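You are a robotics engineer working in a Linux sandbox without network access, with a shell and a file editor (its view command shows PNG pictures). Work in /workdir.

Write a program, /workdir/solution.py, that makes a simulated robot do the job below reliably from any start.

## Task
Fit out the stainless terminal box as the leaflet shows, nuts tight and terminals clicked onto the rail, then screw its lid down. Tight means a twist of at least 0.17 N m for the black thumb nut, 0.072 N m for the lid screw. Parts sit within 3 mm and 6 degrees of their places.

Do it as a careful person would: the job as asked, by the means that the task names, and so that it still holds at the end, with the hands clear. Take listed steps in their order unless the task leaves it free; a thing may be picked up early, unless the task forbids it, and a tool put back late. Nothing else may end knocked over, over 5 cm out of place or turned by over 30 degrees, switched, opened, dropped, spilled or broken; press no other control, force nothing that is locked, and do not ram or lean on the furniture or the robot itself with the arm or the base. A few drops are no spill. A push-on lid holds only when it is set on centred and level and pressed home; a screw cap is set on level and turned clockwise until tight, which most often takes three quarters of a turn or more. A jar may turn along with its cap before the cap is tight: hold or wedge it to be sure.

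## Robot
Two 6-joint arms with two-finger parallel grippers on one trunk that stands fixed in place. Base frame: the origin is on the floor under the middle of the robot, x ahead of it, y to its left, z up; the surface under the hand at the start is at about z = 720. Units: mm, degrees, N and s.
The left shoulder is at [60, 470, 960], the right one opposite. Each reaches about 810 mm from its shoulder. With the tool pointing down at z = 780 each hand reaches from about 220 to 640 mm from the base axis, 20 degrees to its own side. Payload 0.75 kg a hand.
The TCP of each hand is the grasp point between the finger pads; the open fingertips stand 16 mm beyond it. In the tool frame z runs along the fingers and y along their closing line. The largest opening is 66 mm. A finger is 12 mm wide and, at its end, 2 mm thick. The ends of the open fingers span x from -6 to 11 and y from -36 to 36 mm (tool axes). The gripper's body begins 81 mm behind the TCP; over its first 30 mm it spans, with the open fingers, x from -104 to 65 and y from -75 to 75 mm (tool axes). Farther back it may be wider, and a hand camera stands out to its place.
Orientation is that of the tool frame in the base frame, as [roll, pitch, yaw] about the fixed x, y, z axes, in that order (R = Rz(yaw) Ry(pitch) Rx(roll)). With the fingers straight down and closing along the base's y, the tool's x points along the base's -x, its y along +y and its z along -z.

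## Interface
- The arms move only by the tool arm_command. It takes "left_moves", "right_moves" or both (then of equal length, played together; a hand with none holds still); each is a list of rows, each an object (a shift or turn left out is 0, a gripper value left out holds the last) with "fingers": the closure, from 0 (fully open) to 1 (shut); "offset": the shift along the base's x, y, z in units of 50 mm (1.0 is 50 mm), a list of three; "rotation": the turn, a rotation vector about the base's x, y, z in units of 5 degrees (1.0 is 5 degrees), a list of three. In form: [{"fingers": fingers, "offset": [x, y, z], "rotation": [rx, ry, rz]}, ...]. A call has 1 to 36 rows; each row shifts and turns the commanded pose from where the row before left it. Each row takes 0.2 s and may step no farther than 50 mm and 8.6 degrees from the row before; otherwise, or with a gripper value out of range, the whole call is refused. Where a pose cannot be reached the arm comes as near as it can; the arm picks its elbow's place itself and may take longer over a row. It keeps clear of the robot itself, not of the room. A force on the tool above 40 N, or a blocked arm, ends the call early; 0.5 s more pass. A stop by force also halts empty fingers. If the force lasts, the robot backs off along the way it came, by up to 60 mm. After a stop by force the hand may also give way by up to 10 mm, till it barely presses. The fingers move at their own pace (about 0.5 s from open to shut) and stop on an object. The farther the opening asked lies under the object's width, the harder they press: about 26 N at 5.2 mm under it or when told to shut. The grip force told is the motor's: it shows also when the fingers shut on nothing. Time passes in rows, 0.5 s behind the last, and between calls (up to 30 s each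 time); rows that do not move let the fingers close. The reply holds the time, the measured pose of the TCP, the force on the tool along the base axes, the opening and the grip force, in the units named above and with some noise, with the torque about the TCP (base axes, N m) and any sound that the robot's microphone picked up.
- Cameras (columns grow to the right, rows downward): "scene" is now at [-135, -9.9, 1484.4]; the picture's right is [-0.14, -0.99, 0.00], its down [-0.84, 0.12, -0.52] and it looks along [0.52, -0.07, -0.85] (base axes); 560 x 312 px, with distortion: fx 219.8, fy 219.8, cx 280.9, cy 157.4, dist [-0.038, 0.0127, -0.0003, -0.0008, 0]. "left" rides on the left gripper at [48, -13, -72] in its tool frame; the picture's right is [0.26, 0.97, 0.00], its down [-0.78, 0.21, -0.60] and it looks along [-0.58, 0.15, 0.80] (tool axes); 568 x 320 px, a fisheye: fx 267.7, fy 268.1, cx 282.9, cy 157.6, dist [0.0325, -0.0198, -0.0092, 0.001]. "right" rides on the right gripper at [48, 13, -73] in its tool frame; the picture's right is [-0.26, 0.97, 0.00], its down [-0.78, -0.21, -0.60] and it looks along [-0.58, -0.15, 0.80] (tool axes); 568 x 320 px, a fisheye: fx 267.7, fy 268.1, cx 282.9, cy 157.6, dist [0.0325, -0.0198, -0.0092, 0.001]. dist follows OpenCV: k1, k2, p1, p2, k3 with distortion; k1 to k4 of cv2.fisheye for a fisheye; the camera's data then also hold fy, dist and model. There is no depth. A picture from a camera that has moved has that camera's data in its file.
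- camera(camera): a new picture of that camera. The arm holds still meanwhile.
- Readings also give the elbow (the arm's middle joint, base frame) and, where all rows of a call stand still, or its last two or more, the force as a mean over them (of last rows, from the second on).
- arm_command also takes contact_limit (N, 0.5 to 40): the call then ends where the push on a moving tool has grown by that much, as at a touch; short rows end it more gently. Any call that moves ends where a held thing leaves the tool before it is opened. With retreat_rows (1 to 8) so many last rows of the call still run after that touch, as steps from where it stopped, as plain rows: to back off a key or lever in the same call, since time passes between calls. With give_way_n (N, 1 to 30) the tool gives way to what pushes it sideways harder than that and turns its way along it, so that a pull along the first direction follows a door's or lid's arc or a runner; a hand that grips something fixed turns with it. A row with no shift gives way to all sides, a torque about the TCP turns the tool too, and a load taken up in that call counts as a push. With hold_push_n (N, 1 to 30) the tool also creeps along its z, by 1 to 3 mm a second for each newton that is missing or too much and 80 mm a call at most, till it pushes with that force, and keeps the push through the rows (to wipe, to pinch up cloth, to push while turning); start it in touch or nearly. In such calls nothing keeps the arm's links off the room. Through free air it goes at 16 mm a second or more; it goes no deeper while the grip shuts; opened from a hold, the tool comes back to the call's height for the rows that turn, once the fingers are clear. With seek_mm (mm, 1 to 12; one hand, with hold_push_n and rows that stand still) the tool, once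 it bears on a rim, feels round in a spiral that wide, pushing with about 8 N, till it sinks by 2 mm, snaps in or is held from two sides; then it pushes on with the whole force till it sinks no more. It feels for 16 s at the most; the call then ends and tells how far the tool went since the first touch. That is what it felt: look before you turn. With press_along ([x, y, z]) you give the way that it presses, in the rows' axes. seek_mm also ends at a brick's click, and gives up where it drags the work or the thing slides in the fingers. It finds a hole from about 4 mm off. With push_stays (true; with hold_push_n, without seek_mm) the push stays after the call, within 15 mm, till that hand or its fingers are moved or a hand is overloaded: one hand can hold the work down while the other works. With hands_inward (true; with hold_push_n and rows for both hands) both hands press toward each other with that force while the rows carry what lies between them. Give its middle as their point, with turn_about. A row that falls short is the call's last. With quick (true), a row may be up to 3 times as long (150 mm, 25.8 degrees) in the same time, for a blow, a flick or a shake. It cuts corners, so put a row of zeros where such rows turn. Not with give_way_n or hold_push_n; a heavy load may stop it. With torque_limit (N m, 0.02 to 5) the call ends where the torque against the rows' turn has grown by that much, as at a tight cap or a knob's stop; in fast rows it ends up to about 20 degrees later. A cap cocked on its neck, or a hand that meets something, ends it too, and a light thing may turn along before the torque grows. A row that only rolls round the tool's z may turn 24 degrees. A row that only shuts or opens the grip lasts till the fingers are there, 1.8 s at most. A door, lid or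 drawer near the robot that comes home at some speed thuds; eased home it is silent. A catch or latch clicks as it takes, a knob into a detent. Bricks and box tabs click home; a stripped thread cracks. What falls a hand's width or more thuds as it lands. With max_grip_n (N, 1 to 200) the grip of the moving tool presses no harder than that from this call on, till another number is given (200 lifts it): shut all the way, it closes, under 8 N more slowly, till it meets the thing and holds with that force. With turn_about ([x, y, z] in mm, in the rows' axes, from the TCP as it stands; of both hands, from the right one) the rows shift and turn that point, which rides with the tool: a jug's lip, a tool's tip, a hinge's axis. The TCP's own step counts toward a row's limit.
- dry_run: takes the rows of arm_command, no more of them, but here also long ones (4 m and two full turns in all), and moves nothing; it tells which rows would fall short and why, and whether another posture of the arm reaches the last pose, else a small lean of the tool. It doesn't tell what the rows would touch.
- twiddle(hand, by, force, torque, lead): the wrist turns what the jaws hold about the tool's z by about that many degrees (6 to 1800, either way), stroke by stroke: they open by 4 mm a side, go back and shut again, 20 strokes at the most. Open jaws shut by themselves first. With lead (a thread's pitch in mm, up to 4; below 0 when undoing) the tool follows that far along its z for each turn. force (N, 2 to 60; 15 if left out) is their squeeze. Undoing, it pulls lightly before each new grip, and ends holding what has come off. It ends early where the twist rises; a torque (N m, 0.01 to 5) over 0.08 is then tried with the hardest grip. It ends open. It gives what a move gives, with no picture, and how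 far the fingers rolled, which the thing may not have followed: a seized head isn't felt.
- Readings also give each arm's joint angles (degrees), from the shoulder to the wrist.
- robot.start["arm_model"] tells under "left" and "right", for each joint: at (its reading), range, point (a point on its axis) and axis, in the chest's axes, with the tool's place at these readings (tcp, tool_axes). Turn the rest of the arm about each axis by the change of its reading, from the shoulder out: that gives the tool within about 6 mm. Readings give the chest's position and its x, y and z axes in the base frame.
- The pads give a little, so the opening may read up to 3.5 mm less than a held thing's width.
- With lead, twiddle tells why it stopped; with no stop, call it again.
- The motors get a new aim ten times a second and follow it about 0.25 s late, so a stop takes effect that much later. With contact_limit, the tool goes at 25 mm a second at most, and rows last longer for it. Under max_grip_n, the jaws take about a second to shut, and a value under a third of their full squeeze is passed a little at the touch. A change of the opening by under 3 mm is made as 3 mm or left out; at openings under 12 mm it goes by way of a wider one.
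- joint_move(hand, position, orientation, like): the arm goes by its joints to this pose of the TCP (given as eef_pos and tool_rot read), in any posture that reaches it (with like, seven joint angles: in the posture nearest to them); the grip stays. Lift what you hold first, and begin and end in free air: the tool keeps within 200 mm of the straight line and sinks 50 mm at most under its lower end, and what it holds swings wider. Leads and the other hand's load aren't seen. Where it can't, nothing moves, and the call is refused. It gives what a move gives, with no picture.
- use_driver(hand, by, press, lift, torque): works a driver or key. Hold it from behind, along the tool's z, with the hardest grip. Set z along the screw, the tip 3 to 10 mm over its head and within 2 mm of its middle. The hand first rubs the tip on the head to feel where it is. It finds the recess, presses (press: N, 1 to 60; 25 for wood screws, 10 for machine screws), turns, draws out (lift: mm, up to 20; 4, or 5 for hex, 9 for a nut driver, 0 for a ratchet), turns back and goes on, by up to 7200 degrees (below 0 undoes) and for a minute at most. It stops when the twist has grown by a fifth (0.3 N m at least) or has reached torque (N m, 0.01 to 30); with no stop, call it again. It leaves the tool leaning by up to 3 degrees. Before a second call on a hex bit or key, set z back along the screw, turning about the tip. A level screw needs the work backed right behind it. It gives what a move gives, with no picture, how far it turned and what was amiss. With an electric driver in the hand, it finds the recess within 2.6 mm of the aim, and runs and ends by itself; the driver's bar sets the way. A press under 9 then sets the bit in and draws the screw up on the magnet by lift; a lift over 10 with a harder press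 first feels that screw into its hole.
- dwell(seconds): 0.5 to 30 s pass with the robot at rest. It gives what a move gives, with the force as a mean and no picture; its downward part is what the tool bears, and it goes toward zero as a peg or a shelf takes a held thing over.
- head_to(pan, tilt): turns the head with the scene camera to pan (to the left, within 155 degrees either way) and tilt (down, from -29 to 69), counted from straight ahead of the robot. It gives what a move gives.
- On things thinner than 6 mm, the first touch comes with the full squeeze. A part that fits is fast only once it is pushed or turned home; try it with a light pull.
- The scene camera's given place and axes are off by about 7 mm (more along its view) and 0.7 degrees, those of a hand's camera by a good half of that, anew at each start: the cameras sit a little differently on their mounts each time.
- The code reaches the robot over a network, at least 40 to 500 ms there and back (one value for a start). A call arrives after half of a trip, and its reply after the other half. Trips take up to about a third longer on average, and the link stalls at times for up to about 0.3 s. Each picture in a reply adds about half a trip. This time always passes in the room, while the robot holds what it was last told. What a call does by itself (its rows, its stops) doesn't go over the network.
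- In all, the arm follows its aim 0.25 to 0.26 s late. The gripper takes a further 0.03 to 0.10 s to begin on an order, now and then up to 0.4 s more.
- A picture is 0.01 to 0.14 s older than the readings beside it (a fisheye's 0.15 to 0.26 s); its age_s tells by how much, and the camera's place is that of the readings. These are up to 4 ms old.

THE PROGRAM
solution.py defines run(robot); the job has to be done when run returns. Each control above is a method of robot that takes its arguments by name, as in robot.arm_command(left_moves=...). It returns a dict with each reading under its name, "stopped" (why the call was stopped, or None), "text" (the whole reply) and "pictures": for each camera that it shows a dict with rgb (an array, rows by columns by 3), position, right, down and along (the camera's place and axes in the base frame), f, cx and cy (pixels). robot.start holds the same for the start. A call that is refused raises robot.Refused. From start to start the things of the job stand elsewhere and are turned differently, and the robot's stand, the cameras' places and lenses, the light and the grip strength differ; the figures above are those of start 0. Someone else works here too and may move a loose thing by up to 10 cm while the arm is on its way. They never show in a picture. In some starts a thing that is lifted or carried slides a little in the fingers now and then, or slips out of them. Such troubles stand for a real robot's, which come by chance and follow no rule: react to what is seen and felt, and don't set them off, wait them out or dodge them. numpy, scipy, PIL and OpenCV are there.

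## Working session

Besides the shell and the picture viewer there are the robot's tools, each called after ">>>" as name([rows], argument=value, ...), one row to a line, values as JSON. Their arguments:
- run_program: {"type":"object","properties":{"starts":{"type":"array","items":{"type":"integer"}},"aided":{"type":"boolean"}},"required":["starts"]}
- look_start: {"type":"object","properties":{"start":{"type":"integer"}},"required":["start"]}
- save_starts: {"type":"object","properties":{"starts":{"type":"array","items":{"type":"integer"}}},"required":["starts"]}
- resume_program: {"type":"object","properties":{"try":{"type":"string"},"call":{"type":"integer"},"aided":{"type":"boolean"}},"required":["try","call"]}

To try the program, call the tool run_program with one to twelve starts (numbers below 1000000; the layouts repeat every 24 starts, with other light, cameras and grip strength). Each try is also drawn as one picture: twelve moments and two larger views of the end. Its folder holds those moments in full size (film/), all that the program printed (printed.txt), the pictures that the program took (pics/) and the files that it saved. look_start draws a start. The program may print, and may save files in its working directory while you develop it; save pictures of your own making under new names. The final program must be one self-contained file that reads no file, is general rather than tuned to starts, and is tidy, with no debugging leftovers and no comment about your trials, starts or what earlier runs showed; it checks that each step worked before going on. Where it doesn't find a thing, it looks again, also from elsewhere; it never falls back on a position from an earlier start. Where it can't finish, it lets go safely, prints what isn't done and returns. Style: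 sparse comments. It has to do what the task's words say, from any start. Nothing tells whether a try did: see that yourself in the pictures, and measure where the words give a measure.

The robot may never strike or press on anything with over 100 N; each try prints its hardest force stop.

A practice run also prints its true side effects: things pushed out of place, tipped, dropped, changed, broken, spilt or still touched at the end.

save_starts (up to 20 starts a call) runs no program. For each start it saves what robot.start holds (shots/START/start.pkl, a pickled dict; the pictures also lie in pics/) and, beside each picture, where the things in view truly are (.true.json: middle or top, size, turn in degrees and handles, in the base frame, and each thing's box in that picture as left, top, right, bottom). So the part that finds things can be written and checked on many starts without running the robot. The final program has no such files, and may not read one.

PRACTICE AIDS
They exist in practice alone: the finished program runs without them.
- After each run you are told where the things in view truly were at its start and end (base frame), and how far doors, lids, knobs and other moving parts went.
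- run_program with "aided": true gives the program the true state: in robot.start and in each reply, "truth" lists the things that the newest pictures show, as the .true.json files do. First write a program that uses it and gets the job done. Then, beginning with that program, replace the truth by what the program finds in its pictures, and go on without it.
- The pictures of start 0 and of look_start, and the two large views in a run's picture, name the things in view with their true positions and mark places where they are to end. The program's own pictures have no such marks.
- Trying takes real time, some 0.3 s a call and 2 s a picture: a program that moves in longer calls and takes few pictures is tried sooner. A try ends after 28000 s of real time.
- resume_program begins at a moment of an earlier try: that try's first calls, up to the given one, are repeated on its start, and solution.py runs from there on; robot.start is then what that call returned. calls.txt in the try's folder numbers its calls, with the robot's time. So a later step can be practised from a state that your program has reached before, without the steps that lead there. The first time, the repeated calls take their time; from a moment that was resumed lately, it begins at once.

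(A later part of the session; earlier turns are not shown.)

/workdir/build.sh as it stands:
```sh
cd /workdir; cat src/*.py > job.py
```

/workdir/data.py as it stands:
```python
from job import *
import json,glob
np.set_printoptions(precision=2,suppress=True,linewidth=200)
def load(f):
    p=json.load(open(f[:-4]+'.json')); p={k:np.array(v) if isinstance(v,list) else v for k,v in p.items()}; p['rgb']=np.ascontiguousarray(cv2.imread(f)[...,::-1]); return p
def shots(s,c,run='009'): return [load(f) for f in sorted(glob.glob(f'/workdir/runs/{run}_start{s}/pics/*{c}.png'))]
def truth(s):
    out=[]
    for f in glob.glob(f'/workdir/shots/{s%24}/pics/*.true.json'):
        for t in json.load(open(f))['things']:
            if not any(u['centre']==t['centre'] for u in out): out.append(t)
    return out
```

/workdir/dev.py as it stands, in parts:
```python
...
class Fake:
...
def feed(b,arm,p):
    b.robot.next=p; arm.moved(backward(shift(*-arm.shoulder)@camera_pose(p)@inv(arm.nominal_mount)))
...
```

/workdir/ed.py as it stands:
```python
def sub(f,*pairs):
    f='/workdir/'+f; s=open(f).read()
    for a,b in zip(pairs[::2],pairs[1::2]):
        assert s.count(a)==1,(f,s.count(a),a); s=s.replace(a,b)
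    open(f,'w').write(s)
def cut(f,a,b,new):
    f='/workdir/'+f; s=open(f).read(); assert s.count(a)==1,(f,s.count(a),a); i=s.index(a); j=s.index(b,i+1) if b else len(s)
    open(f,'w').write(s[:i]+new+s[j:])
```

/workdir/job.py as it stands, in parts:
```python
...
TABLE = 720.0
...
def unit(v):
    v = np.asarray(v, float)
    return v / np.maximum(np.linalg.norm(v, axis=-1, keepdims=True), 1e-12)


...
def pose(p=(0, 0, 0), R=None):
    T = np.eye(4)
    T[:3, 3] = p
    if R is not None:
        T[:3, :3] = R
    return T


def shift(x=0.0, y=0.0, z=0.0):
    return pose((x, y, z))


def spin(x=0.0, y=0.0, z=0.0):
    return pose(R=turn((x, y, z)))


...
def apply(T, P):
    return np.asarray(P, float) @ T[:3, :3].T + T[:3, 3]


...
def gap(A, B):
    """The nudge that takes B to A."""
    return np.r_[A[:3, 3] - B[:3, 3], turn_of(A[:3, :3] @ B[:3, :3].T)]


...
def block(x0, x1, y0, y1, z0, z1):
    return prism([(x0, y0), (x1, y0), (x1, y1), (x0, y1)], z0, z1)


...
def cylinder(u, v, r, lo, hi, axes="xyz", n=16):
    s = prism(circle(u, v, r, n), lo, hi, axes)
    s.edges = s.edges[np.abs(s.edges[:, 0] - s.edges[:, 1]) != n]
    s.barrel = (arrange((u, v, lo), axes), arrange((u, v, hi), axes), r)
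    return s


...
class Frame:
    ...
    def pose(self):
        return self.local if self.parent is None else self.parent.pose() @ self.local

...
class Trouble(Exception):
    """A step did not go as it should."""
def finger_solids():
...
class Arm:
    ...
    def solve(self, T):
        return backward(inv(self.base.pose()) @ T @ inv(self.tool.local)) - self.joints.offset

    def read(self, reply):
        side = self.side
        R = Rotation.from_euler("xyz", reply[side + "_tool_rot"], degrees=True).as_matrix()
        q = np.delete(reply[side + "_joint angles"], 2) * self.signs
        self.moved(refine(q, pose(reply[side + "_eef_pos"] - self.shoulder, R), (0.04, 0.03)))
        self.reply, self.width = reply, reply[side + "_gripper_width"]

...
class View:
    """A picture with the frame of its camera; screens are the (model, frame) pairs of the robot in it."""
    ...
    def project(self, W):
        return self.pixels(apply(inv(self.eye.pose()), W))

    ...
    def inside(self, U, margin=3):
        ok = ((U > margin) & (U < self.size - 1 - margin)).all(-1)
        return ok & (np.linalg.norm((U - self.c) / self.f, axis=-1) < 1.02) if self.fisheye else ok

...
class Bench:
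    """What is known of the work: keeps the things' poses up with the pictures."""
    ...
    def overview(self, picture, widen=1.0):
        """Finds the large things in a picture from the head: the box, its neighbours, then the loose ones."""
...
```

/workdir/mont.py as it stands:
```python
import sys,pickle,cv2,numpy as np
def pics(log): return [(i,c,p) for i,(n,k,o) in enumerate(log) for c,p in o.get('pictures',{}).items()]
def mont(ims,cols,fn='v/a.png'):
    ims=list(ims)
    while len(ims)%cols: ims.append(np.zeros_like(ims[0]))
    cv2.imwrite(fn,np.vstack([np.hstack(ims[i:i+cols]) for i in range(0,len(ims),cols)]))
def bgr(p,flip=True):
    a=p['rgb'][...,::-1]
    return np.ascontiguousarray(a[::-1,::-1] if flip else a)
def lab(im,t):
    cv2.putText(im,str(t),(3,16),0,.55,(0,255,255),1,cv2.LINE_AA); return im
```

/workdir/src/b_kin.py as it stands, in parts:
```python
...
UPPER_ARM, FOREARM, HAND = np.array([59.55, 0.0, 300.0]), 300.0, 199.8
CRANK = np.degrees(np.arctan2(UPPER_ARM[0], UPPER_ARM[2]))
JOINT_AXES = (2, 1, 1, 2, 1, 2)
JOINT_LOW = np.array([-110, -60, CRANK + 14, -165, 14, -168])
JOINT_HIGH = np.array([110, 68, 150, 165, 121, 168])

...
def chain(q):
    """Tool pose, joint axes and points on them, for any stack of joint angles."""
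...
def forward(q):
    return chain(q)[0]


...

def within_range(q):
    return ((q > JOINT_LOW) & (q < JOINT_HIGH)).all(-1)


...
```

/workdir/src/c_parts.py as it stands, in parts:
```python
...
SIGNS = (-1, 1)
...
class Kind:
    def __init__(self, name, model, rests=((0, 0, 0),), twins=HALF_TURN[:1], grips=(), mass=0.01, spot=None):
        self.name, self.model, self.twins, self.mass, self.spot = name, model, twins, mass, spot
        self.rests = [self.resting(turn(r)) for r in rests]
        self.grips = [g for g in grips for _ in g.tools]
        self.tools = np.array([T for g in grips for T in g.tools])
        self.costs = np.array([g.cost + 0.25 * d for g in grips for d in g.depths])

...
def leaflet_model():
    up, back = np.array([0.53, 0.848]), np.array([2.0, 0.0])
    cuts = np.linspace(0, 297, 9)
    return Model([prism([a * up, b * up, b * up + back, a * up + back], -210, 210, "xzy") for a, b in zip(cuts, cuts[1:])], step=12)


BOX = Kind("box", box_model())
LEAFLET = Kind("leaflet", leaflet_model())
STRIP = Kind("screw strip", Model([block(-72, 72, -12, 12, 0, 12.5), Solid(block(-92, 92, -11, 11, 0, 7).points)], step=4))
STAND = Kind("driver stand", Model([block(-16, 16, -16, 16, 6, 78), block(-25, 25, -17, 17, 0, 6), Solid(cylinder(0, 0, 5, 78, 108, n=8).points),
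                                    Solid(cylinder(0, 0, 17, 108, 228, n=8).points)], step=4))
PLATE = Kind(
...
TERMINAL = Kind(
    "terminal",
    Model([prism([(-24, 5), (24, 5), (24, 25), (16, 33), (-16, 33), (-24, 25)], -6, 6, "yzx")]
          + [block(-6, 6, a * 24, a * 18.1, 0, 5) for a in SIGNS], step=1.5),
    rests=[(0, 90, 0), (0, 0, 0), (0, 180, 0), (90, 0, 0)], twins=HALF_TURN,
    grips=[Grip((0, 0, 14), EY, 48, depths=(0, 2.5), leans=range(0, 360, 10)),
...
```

View /workdir/runs/010_start0/pics/000_scene.png

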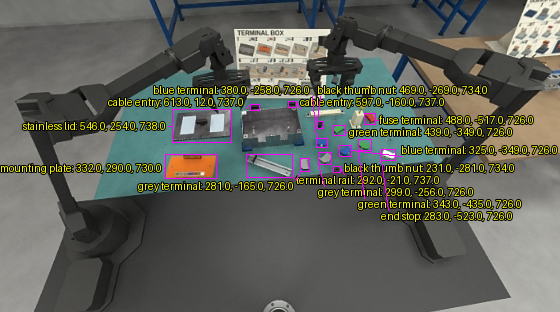

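View /workdir/runs/005_start0/film.png

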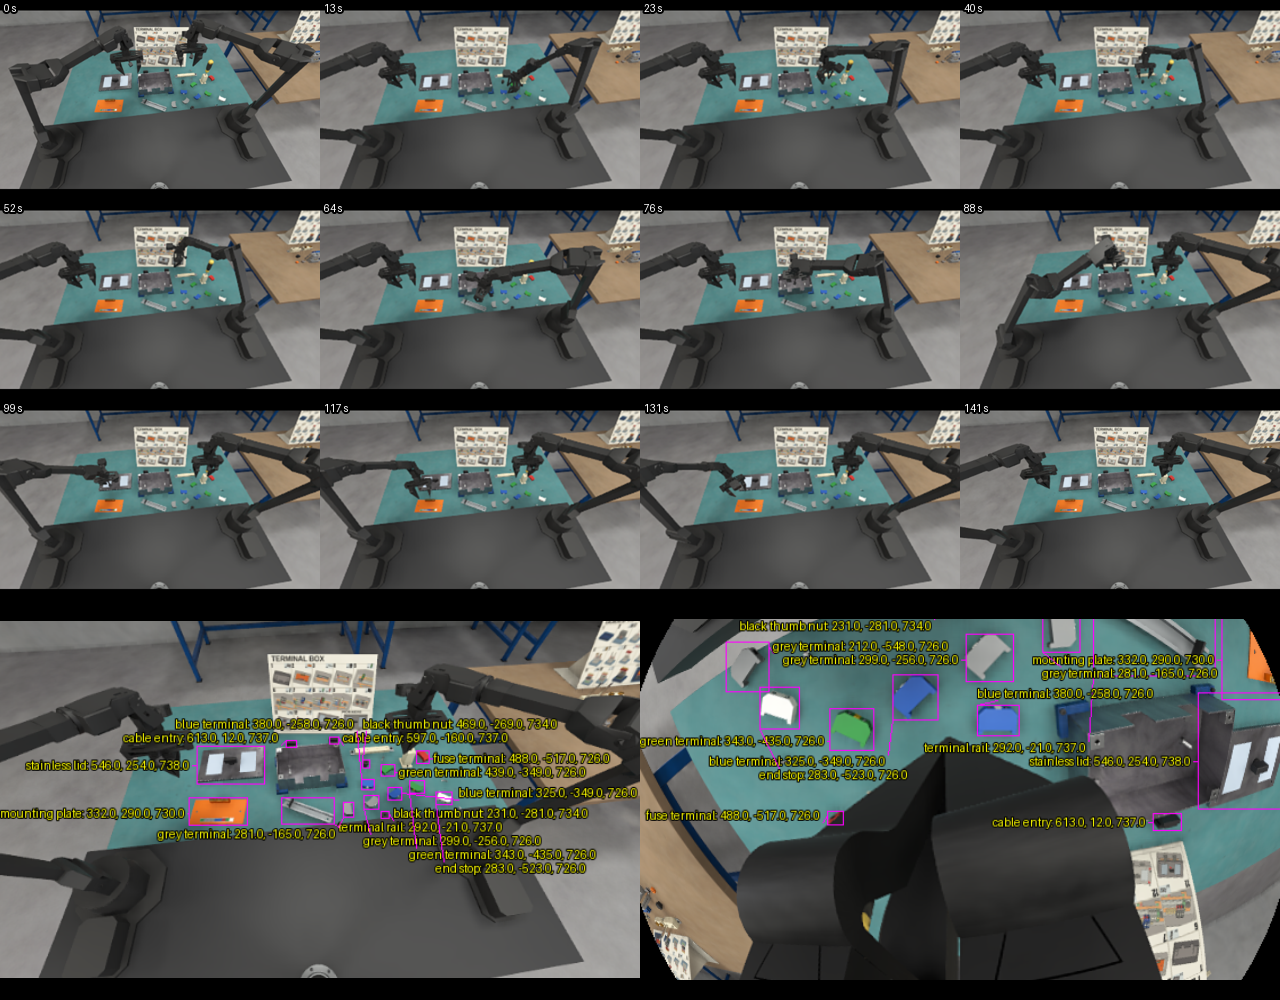

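```bash
cd /workdir && python -c "
from mont import *
log=pickle.load(open('runs/005_start0/log.pkl','rb'))
P=pics(log)
print(len(P))
ims=[lab(cv2.resize(bgr(p),None,fx=.5,fy=.5,interpolation=cv2.INTER_AREA),f'{k} {c}') for k,(i,c,p) in enumerate(P) if c!='scene']
mont(ims[:36],6)
"
```

```text
38
```

View /workdir/v/a.png

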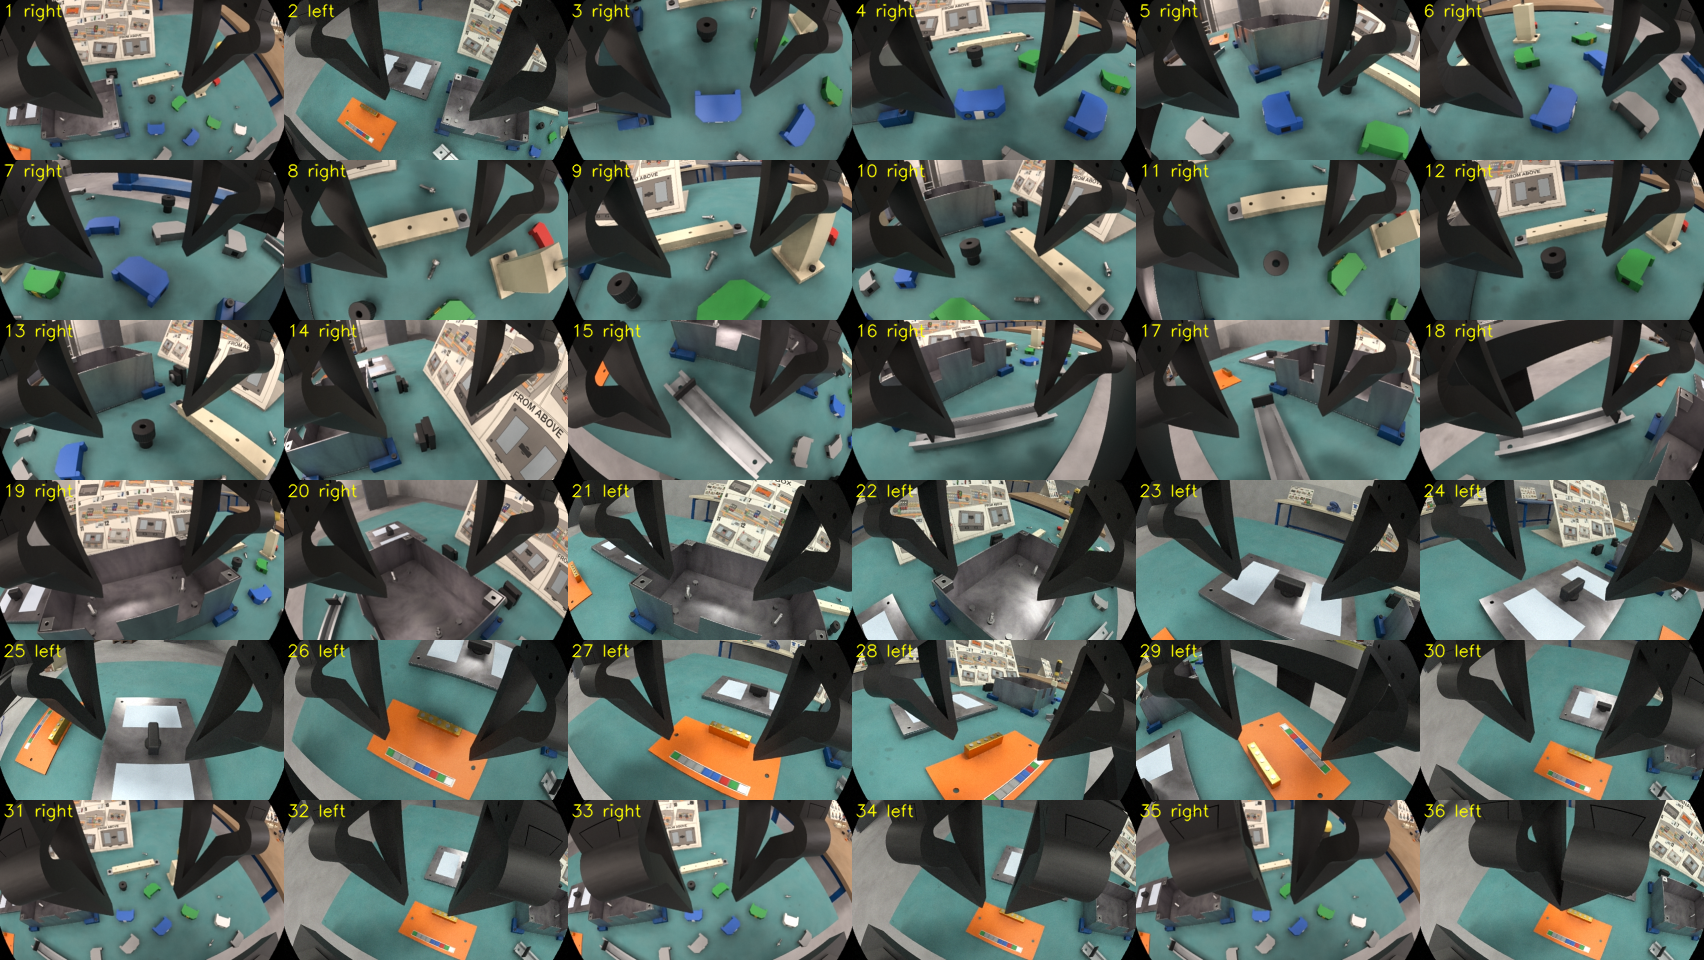

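```bash
cd /workdir && python -c "
from dev import *
from mont import *
ims=[]
for s in (0,1,4,7):
    b=Bench(Fake(s)); b.overview(shots(s,'scene')[-1])
    c=b.stand.pose()[:3,3]+[0,0,160]
    for p in shots(s,'right')[1:]:
        feed(b,b.arms[0],p); v=View(p,b.arms[0].camera)
        u=v.project(c)
        if v.inside(u,25):
            im=cv2.getRectSubPix(p['rgb'][...,::-1].copy(),(140,140),tuple(u))[::-1,::-1]
            ims.append(cv2.resize(im,None,fx=2,fy=2,interpolation=cv2.INTER_CUBIC))
mont(ims[:12],6)
"
```

```text
(no output)
```

View /workdir/v/a.png

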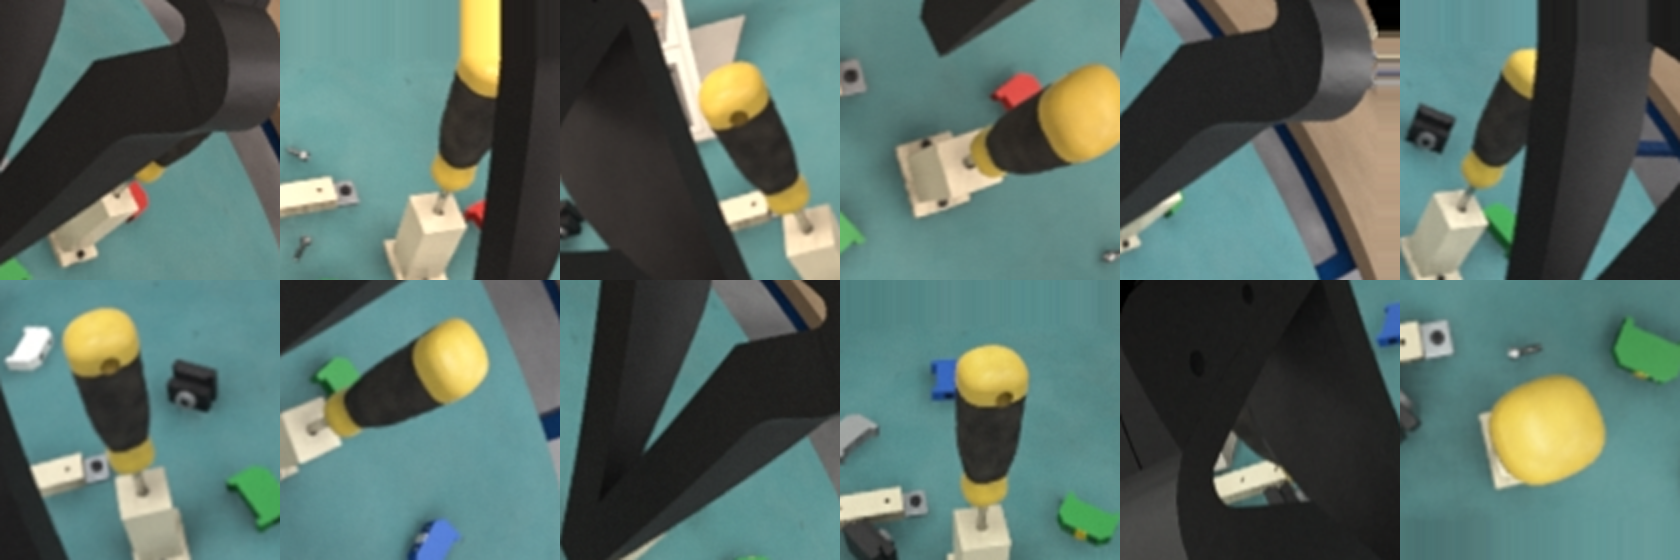

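```bash
cd /workdir && cat > src/h_plan.py <<'EOF'


# ---------------------------------------------------------------- room for the hand

def lattice(x0, x1, y0, y1, z0, z1, step=22):
    """Points on the surface of a block."""
    lines = [np.linspace(a, b, int(np.ceil((b - a) / step)) + 1) for a, b in ((x0, x1), (y0, y1), (z0, z1))]
    P = np.stack(np.meshgrid(*lines), -1).reshape(-1, 3)
    return P[((P == (x0, y0, z0)) | (P == (x1, y1, z1))).any(1)]


def hand_points():
    """Points of the shut hand, how each moves as it opens, and its class: tip, finger or body."""
    (blade, _), (root, _) = finger_solids()
    rings = [(1 - f) * blade[:4] + f * blade[4:8] for f in (0, 0.1, 0.2, 0.32, 0.45, 0.6, 0.8, 1)]
    rings = [np.r_[r, (r[[0, 2]] + r[[1, 3]]) / 2] for r in rings]
    finger = np.concatenate(rings + [root[4:], (root[:4] + root[[4, 10, 11, 5]]) / 2])
    grade = (np.arange(len(finger)) >= 30).astype(int)
    body = np.concatenate([lattice(-28, 16, -75, 75, -98, -76), lattice(38, 66, -28, 28, -92, -62, 30),
                           lattice(-113, -65, -21, 21, -140, -95, 24), lattice(-62, 30, -30, 30, -190, -100, 46)])
    return (np.r_[finger, finger * (1, -1, 1), body], np.repeat([0.5, -0.5, 0], [len(finger), len(finger), len(body)]),
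            np.r_[grade, grade, np.full(len(body), 2)])


class Terrain:
    """Heights of all that stands on the bench, widened by several margins."""

    CORNER, SIZE, RADII = np.array([-60, -850]), np.array([1000, 1600]), (2, 5, 10, 18, 30, 55)
    POINTS, SLIDE, CLASS = hand_points()
    STAND = [block(-60, 182, -600, 600, TABLE, 835)] + [cylinder(60, 470 * a, 95, TABLE, 1000) for a in SIGNS]
    # for tips, fingers and body: which widening, and how far above it
    TIGHT, ROOMY, WIDE = ((0, 1, 2), (-1, 1, 5)), ((1, 2, 3), (-1, 4, 14)), ((3, 3, 4), (18, 18, 22))

    def __init__(self, things):
        shapes = [(apply(t.pose(), s.points), t.kind.margin) for t in things for s in t.model.solids]
        self.maps = np.zeros((len(self.RADII), *self.SIZE), np.uint8)
        for P, margin in sorted(shapes + [(s.points, 0) for s in self.STAND], key=lambda s: s[0][:, 2].max()):
            outline = cv2.convexHull((P[:, :2] - self.CORNER)[:, ::-1].round().astype(np.int32))
            top = int(np.clip(P[:, 2].max() - TABLE + 0.5, 0, 255))
            for heights, radius in zip(self.maps, self.RADII):
                cv2.fillConvexPoly(heights, outline, top)
                cv2.polylines(heights, [outline], True, top, 2 * (radius + margin))

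    def above(self, P, level):
        cell = np.clip((P[..., :2] - self.CORNER + 0.5).astype(np.int32), 0, self.SIZE - 1)
        return P[..., 2] - TABLE - self.maps[level, cell[..., 0], cell[..., 1]]

    def free(self, arm, q, opening, *margins):
        """For each set of margins, which postures leave the hand and forearm that much room."""
        T = arm.poses(q).astype(np.float32)
        P = self.POINTS.astype(np.float32) @ np.swapaxes(T[:, :3, :3], 1, 2) + T[:, None, :3, 3]
        P += (np.reshape(opening, (-1, 1)) * self.SLIDE).astype(np.float32)[..., None] * T[:, None, :3, 1]
        joints = chain(q + arm.joints.offset)[2]
        forearm = apply(arm.base.pose(), np.linspace(joints[:, 2], joints[:, 3], 8, axis=1))
        clear = (self.above(forearm, 5) > 45).all(1)
        return [clear & (self.above(P, np.take(levels, self.CLASS)) > np.take(heights, self.CLASS)).all(1) for levels, heights in margins]

    def passable(self, arm, path, margins):
        path = np.asarray(path)
        if not np.isfinite(path).all() or not self.free(arm, path, max(arm.width, arm.opening), margins)[0].all():
            return False
        if arm.held is None or margins is not self.WIDE:
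            return True
        T = arm.poses(path) @ arm.held.local
        P = np.r_[arm.held.model.corners, arm.held.model.P[::4]]
        return (self.above(P @ np.swapaxes(T[:, :3, :3], 1, 2) + T[:, None, :3, 3], 3) > 18).all()

    def rate(self, arm, tools, opening, lean_cost=0.7):
        """How awkward each tool pose is for the arm; inf where it cannot be taken."""
        shape, tools = tools.shape[:-2], tools.reshape(-1, 4, 4)
        cost = np.full(len(tools), np.inf)
        k = np.flatnonzero((np.abs(tools[:, 2, 1]) < 0.2) & (tools[:, 2, 2] < -0.5))
        q = arm.solve(tools[k])
        ok = within_range(q)
        k, q = k[ok], q[ok]
        tight, roomy = self.free(arm, q, np.broadcast_to(opening, shape).ravel()[k], self.TIGHT, self.ROOMY)
        lean = np.degrees(np.arcsin(tools[k, 2, 0])) / 30
        cost[k] = np.where(tight, 3.0 * ~roomy + strain(q) + lean_cost * lean ** 2 * np.where(lean < 0, 1.6, 1), np.inf)
        return cost.reshape(shape)

    def spots(self, kind, count=9):
        """Free places on the table, spread out, where a part may be set down."""
        room = ndimage.distance_transform_edt(self.maps[0, ::5, ::5] == 0) * 5
        P = np.stack(np.meshgrid(np.arange(230, 620, 10), np.arange(-560, 420, 10)), -1).reshape(-1, 2)
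        room = room[tuple(((P - self.CORNER) // 5).T)]
        least = np.sort(np.ptp(kind.model.corners, axis=0))[1] / 2 + 14
        worth = np.where(room > least, np.minimum(room - least, 50) - 0.12 * np.abs(P[:, 1]) - 0.1 * np.abs(P[:, 0] - 300), -np.inf)
        found = []
        while len(found) < count and np.isfinite(worth.max()):
            found.append(P[worth.argmax()])
            worth[np.linalg.norm(P - found[-1], axis=1) < 65] = -np.inf
        return found

    def stages(self, kind):
        """Poses in which the part could wait on the table."""
        rests = kind.rests[:2 if kind is TERMINAL else 1]
        poses = [shift(x, y, TABLE) @ spin(z=yaw) @ rest for x, y in self.spots(kind) for rest in rests
                 for yaw in range(0, 360, 15 if kind.mass > 0.05 else 30)]
        outline = np.r_[kind.model.corners, kind.model.P[::3]]
        return np.array([T for T in poses if (self.above(apply(T, outline) * (1, 1, 0), 2) == -TABLE).all()]).reshape(-1, 4, 4)


def strain(q):
    """Grows as a posture nears the joints' limits, a straight elbow or a straight wrist."""
    return (np.maximum(JOINT_LOW + (10, 10, 16, 25, 14, 25) - q, 0) + np.maximum(q - JOINT_HIGH + (10, 6, 10, 25, 8, 25), 0)) @ (0.1, 0.2, 0.13, 0.08, 0.12, 0.08)


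def eased(a, b, pace=1.0):
    """Joint path from a to b, one posture for each row."""
    T = forward(np.linspace(a, b, 5))
    length = sum(np.linalg.norm(gap(v, u).reshape(2, 3), axis=1) for u, v in zip(T, T[1:]))
    n = int((length / (40, 7)).max() / pace) + 2
    speed = np.minimum(np.minimum(np.arange(n), np.arange(n)[::-1]) * 0.6 + 0.4, 1)
    return a + np.outer(np.cumsum(speed) / speed.sum(), b - a)


def ladder(arm, q):
    """Postures that lift the hand from q, straight up as far as the arm's reach lets it."""
    rungs, T = [q], arm.poses(q)
    for height in (20, 45, 75, 110, 150, 200, 260):
        U = shift(z=height) @ T
        wrist = U[:3, 3] - HAND * U[:3, 2] - arm.base.pose()[:3, 3]
        U[:2, 3] -= unit(wrist[:2]) * max(0, np.hypot(*wrist[:2]) - np.sqrt(max(601 ** 2 - wrist[2] ** 2, 0)))
        r = arm.solve(U)
        rungs.append(r if within_range(r, 4) and np.abs(r - rungs[-1]).max() < 35 else rungs[-1] - (0, 5, 0, 0, 0, 0))
    return rungs + [np.r_[q[0], arm.home[1:5], q[5]]]


def route(terrain, arm, goal):
    """A joint path that rises, crosses over everything with room to spare and comes down."""
    ends = [ladder(arm, q) for q in (arm.q, goal)]
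    usable = []
    for rungs in ends:
        usable.append([])
        for i, q in enumerate(rungs):
            if i > 2 and not terrain.passable(arm, np.linspace(rungs[i - 1], q, 6)[1:], Terrain.TIGHT):
                break
            if terrain.passable(arm, [q], Terrain.WIDE):
                usable[-1].append(i)
    up, down = ends
    for i, j in sorted(((i, j) for i in usable[0] for j in usable[1]), key=lambda p: p[0] ** 1.5 + p[1] ** 1.5):
        across = eased(up[i], down[j], 0.7 if arm.load > 0.1 else 1)
        if terrain.passable(arm, np.r_[[up[i]], eased(up[i], down[j], 0.3)], Terrain.WIDE):
            return climb(up[:i + 1]) + list(across) + climb(down[j::-1])
    raise Trouble("no free way for the arm")


def climb(rungs):
    return [q for a, b in zip(rungs, rungs[1:]) for q in np.linspace(a, b, 3)[1:]]


# ---------------------------------------------------------------- which hand takes a part, how, and where to

class Move:
    """One carry: arm, grasp number, the twin under which the part is taken, and where it goes."""

    def __init__(self, cost, arm, grasp, twin, place, final):
        self.cost, self.arm, self.grasp, self.twin, self.place, self.final = cost, arm, grasp, twin, place, final


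def plan(terrain, arms, thing, goals, shun):
    """The first of the cheapest series of carries that brings a part to one of the goal poses."""
    kind = thing.kind
    opening = np.array([g.opening for g in kind.grips])
    count = len(opening)

    def table(poses, lean_cost=0.7):
        return np.concatenate([terrain.rate(a, poses[:, None] @ kind.tools, opening, lean_cost) + kind.costs / 2 for a in arms], 1)

    starts, ends = table(thing.pose() @ np.array(kind.twins)), table(np.array(goals), 1.6)
    ends[:, np.tile([not g.final for g in kind.grips], len(arms))] = np.inf
    start = starts.min(0) + np.concatenate([shun(a) for a in arms])
    total, stages = start + ends, np.zeros((0, 4, 4))
    if not total.min() < REGRASP:
        stages = terrain.stages(kind)
        held = table(stages).astype(np.float32)
        left = (held + ends.min(0)).min(1, initial=np.inf) + REGRASP
        for _ in range(2):
            left = np.minimum(left, (held + (held + left[:, None]).min(0, initial=np.inf)).min(1, initial=np.inf) + REGRASP)
        far = np.linalg.norm(stages[:, :2, 3] - thing.pose()[:2, 3], axis=1) / 400
        total = np.r_[total, start + held + (left + far)[:, None]]
    place, column = np.unravel_index(total.argmin(), total.shape)
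    final = place < len(goals)
    return Move(total[place, column], arms[column // count], column % count, kind.twins[starts[:, column].argmin()],
                place if final else stages[place - len(goals)], final)


REGRASP = 5.0
EOF
python - <<'EOF'
from ed import *
sub('src/b_kin.py','''def within_range(q):
    return ((q > JOINT_LOW) & (q < JOINT_HIGH)).all(-1)''','''def within_range(q, slack=0.0):
    return ((q > JOINT_LOW - slack) & (q < JOINT_HIGH + slack)).all(-1)''',
'JOINT_LOW = np.array([-110, -60, CRANK + 14, -165, 14, -168])\nJOINT_HIGH = np.array([110, 68, 150, 165, 121, 168])',
'JOINT_LOW = np.array([-110, -60, CRANK + 14, -125, 16, -166])\nJOINT_HIGH = np.array([110, 67, 150, 125, 119, 166])')
sub('src/c_parts.py','grips=(), mass=0.01, spot=None):\n        self.name, self.model, self.twins, self.mass, self.spot = name, model, twins, mass, spot',
'grips=(), mass=0.01, spot=None, margin=0):\n        self.name, self.model, self.twins, self.mass, self.spot, self.margin = name, model, twins, mass, spot, margin',
'leaflet_model())\nSTRIP','leaflet_model(), margin=10)\nSTRIP','108, 228, n=8).points)], step=4))','108, 228, n=8).points)], step=4), margin=5)')
EOF
sh build.sh; python - <<'EOF'
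from dev import *
import json
print(open('/workdir/shots/0/pics/000_scene.true.json').read()[:700])
f=Fake(0); m=f.start['arm_model']['right']; print(m['range'])
for s in range(24):
    t=truth(s); print(s,len(t),[ (u['name'][:5],u['centre'][:2]) for u in t if u['name'] in('stainless case','mounting plate','stainless lid','terminal rail','cable entry')])
EOF
```

```text
{"time_s": 0.0, "things": [{"name": "mounting plate", "centre": [332.0, 290.0, 730.0], "size": [188.0, 100.0, 21.0], "yaw": -96.0, "tilt": 0, "foot_top_z": [720.0, 741.0], "box": [165, 154, 216, 178]}, {"name": "terminal rail", "centre": [292.0, -21.0, 737.0], "size": [184.0, 35.0, 34.0], "yaw": -120.0, "tilt": 0, "foot_top_z": [720.0, 754.0], "box": [246, 154, 292, 177]}, {"name": "cable entry", "centre": [613.0, 12.0, 737.0], "size": [38.0, 27.0, 34.0], "yaw": 84.0, "tilt": 0, "foot_top_z": [720.0, 754.0], "box": [250, 104, 259, 110]}, {"name": "cable entry", "centre": [597.0, -160.0, 737.0], "size": [38.0, 27.0, 34.0], "yaw": -101.0, "tilt": 0, "foot_top_z": [720.0, 754.0], "box": [288, 1
[[-175.0, 175.0], [-104.0, 70.0], [0.0, 0.0], [2.0, 178.0], [-175.0, 175.0], [-105.0, 126.0], [-175.0, 175.0]]
0 16 [('mount', [332.0, 290.0]), ('termi', [292.0, -21.0]), ('cable', [613.0, 12.0]), ('cable', [597.0, -160.0]), ('stain', [546.0, 254.0])]
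1 16 [('mount', [406.0, 303.0]), ('termi', [285.0, 67.0]), ('cable', [597.0, -536.0]), ('cable', [472.0, -371.0]), ('stain', [635.0, 275.0])]
2 16 [('mount', [290.0, 179.0]), ('termi', [304.0, -32.0]), ('cable', [599.0, -470.0]), ('cable', [287.0, -244.0]), ('stain', [571.0, 264.0])]
3 16 [('mount', [331.0, 423.0]), ('termi', [276.0, 200.0]), ('cable', [283.0, 23.0]), ('cable', [247.0, -92.0]), ('stain', [529.0, 371.0])]
4 16 [('mount', [286.0, 254.0]), ('termi', [284.0, 43.0]), ('cable', [395.0, -266.0]), ('cable', [503.0, -260.0]), ('stain', [552.0, 427.0])]
5 16 [('mount', [368.0, 368.0]), ('termi', [340.0, 148.0]), ('cable', [293.0, -16.0]), ('cable', [406.0, -151.0]), ('stain', [582.0, 433.0])]
6 16 [('mount', [298.0, 338.0]), ('termi', [244.0, 96.0]), ('cable', [528.0, -357.0]), ('cable', [338.0, -76.0]), ('stain', [499.0, 373.0])]
7 16 [('mount', [305.0, 346.0]), ('termi', [292.0, 102.0]), ('cable', [392.0, -132.0]), ('cable', [321.0, -187.0]), ('stain', [496.0, 368.0])]
8 16 [('mount', [321.0, 251.0]), ('termi', [293.0, 32.0]), ('cable', [253.0, -437.0]), ('stain', [532.0, 227.0])]
9 16 [('mount', [331.0, 216.0]), ('termi', [279.0, 3.0]), ('cable', [469.0, -242.0]), ('cable', [342.0, -57.0]), ('stain', [585.0, 340.0])]
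10 16 [('mount', [365.0, 317.0]), ('termi', [314.0, 101.0]), ('cable', [239.0, -308.0]), ('cable', [621.0, -209.0]), ('stain', [620.0, 422.0])]
11 16 [('mount', [307.0, 349.0]), ('termi', [276.0, 124.0]), ('cable', [480.0, -324.0]), ('cable', [334.0, -154.0]), ('stain', [582.0, 413.0])]
12 16 [('mount', [329.0, 343.0]), ('termi', [321.0, 117.0]), ('cable', [612.0, -222.0]), ('cable', [246.0, -25.0]), ('stain', [545.0, 442.0])]
13 16 [('mount', [394.0, 260.0]), ('termi', [380.0, 32.0]), ('cable', [382.0, -436.0]), ('cable', [426.0, -591.0]), ('stain', [585.0, 316.0])]
14 16 [('mount', [269.0, 423.0]), ('termi', [285.0, 45.0]), ('cable', [327.0, -187.0]), ('cable', [286.0, -113.0]), ('stain', [502.0, 427.0])]
15 16 [('mount', [376.0, 267.0]), ('termi', [308.0, -20.0]), ('cable', [389.0, -153.0]), ('cable', [650.0, -237.0]), ('stain', [674.0, 280.0])]
16 16 [('mount', [323.0, 436.0]), ('termi', [192.0, 139.0]), ('cable', [563.0, 133.0]), ('cable', [298.0, -100.0]), ('stain', [569.0, 421.0])]
17 16 [('mount', [268.0, 255.0]), ('termi', [199.0, -31.0]), ('cable', [559.0, -200.0]), ('cable', [273.0, -55.0]), ('stain', [488.0, 415.0])]
18 16 [('mount', [311.0, 327.0]), ('termi', [312.0, 93.0]), ('cable', [602.0, -293.0]), ('cable', [240.0, -397.0]), ('stain', [552.0, 378.0])]
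19 16 [('mount', [303.0, 251.0]), ('termi', [293.0, -1.0]), ('cable', [328.0, -266.0]), ('cable', [252.0, -434.0]), ('stain', [518.0, 349.0])]
20 16 [('mount', [295.0, 271.0]), ('termi', [241.0, 57.0]), ('cable', [277.0, -213.0]), ('cable', [620.0, -63.0]), ('stain', [517.0, 427.0])]
21 16 [('mount', [410.0, 220.0]), ('termi', [350.0, 36.0]), ('cable', [622.0, -182.0]), ('cable', [654.0, -307.0]), ('stain', [632.0, 341.0])]
22 16 [('mount', [249.0, 375.0]), ('termi', [246.0, 121.0]), ('cable', [557.0, -213.0]), ('cable', [204.0, -431.0]), ('stain', [460.0, 337.0])]
23 16 [('mount', [409.0, 221.0]), ('termi', [348.0, 11.0]), ('cable', [442.0, -324.0]), ('cable', [718.0, -448.0]), ('stain', [651.0, 298.0])]
```

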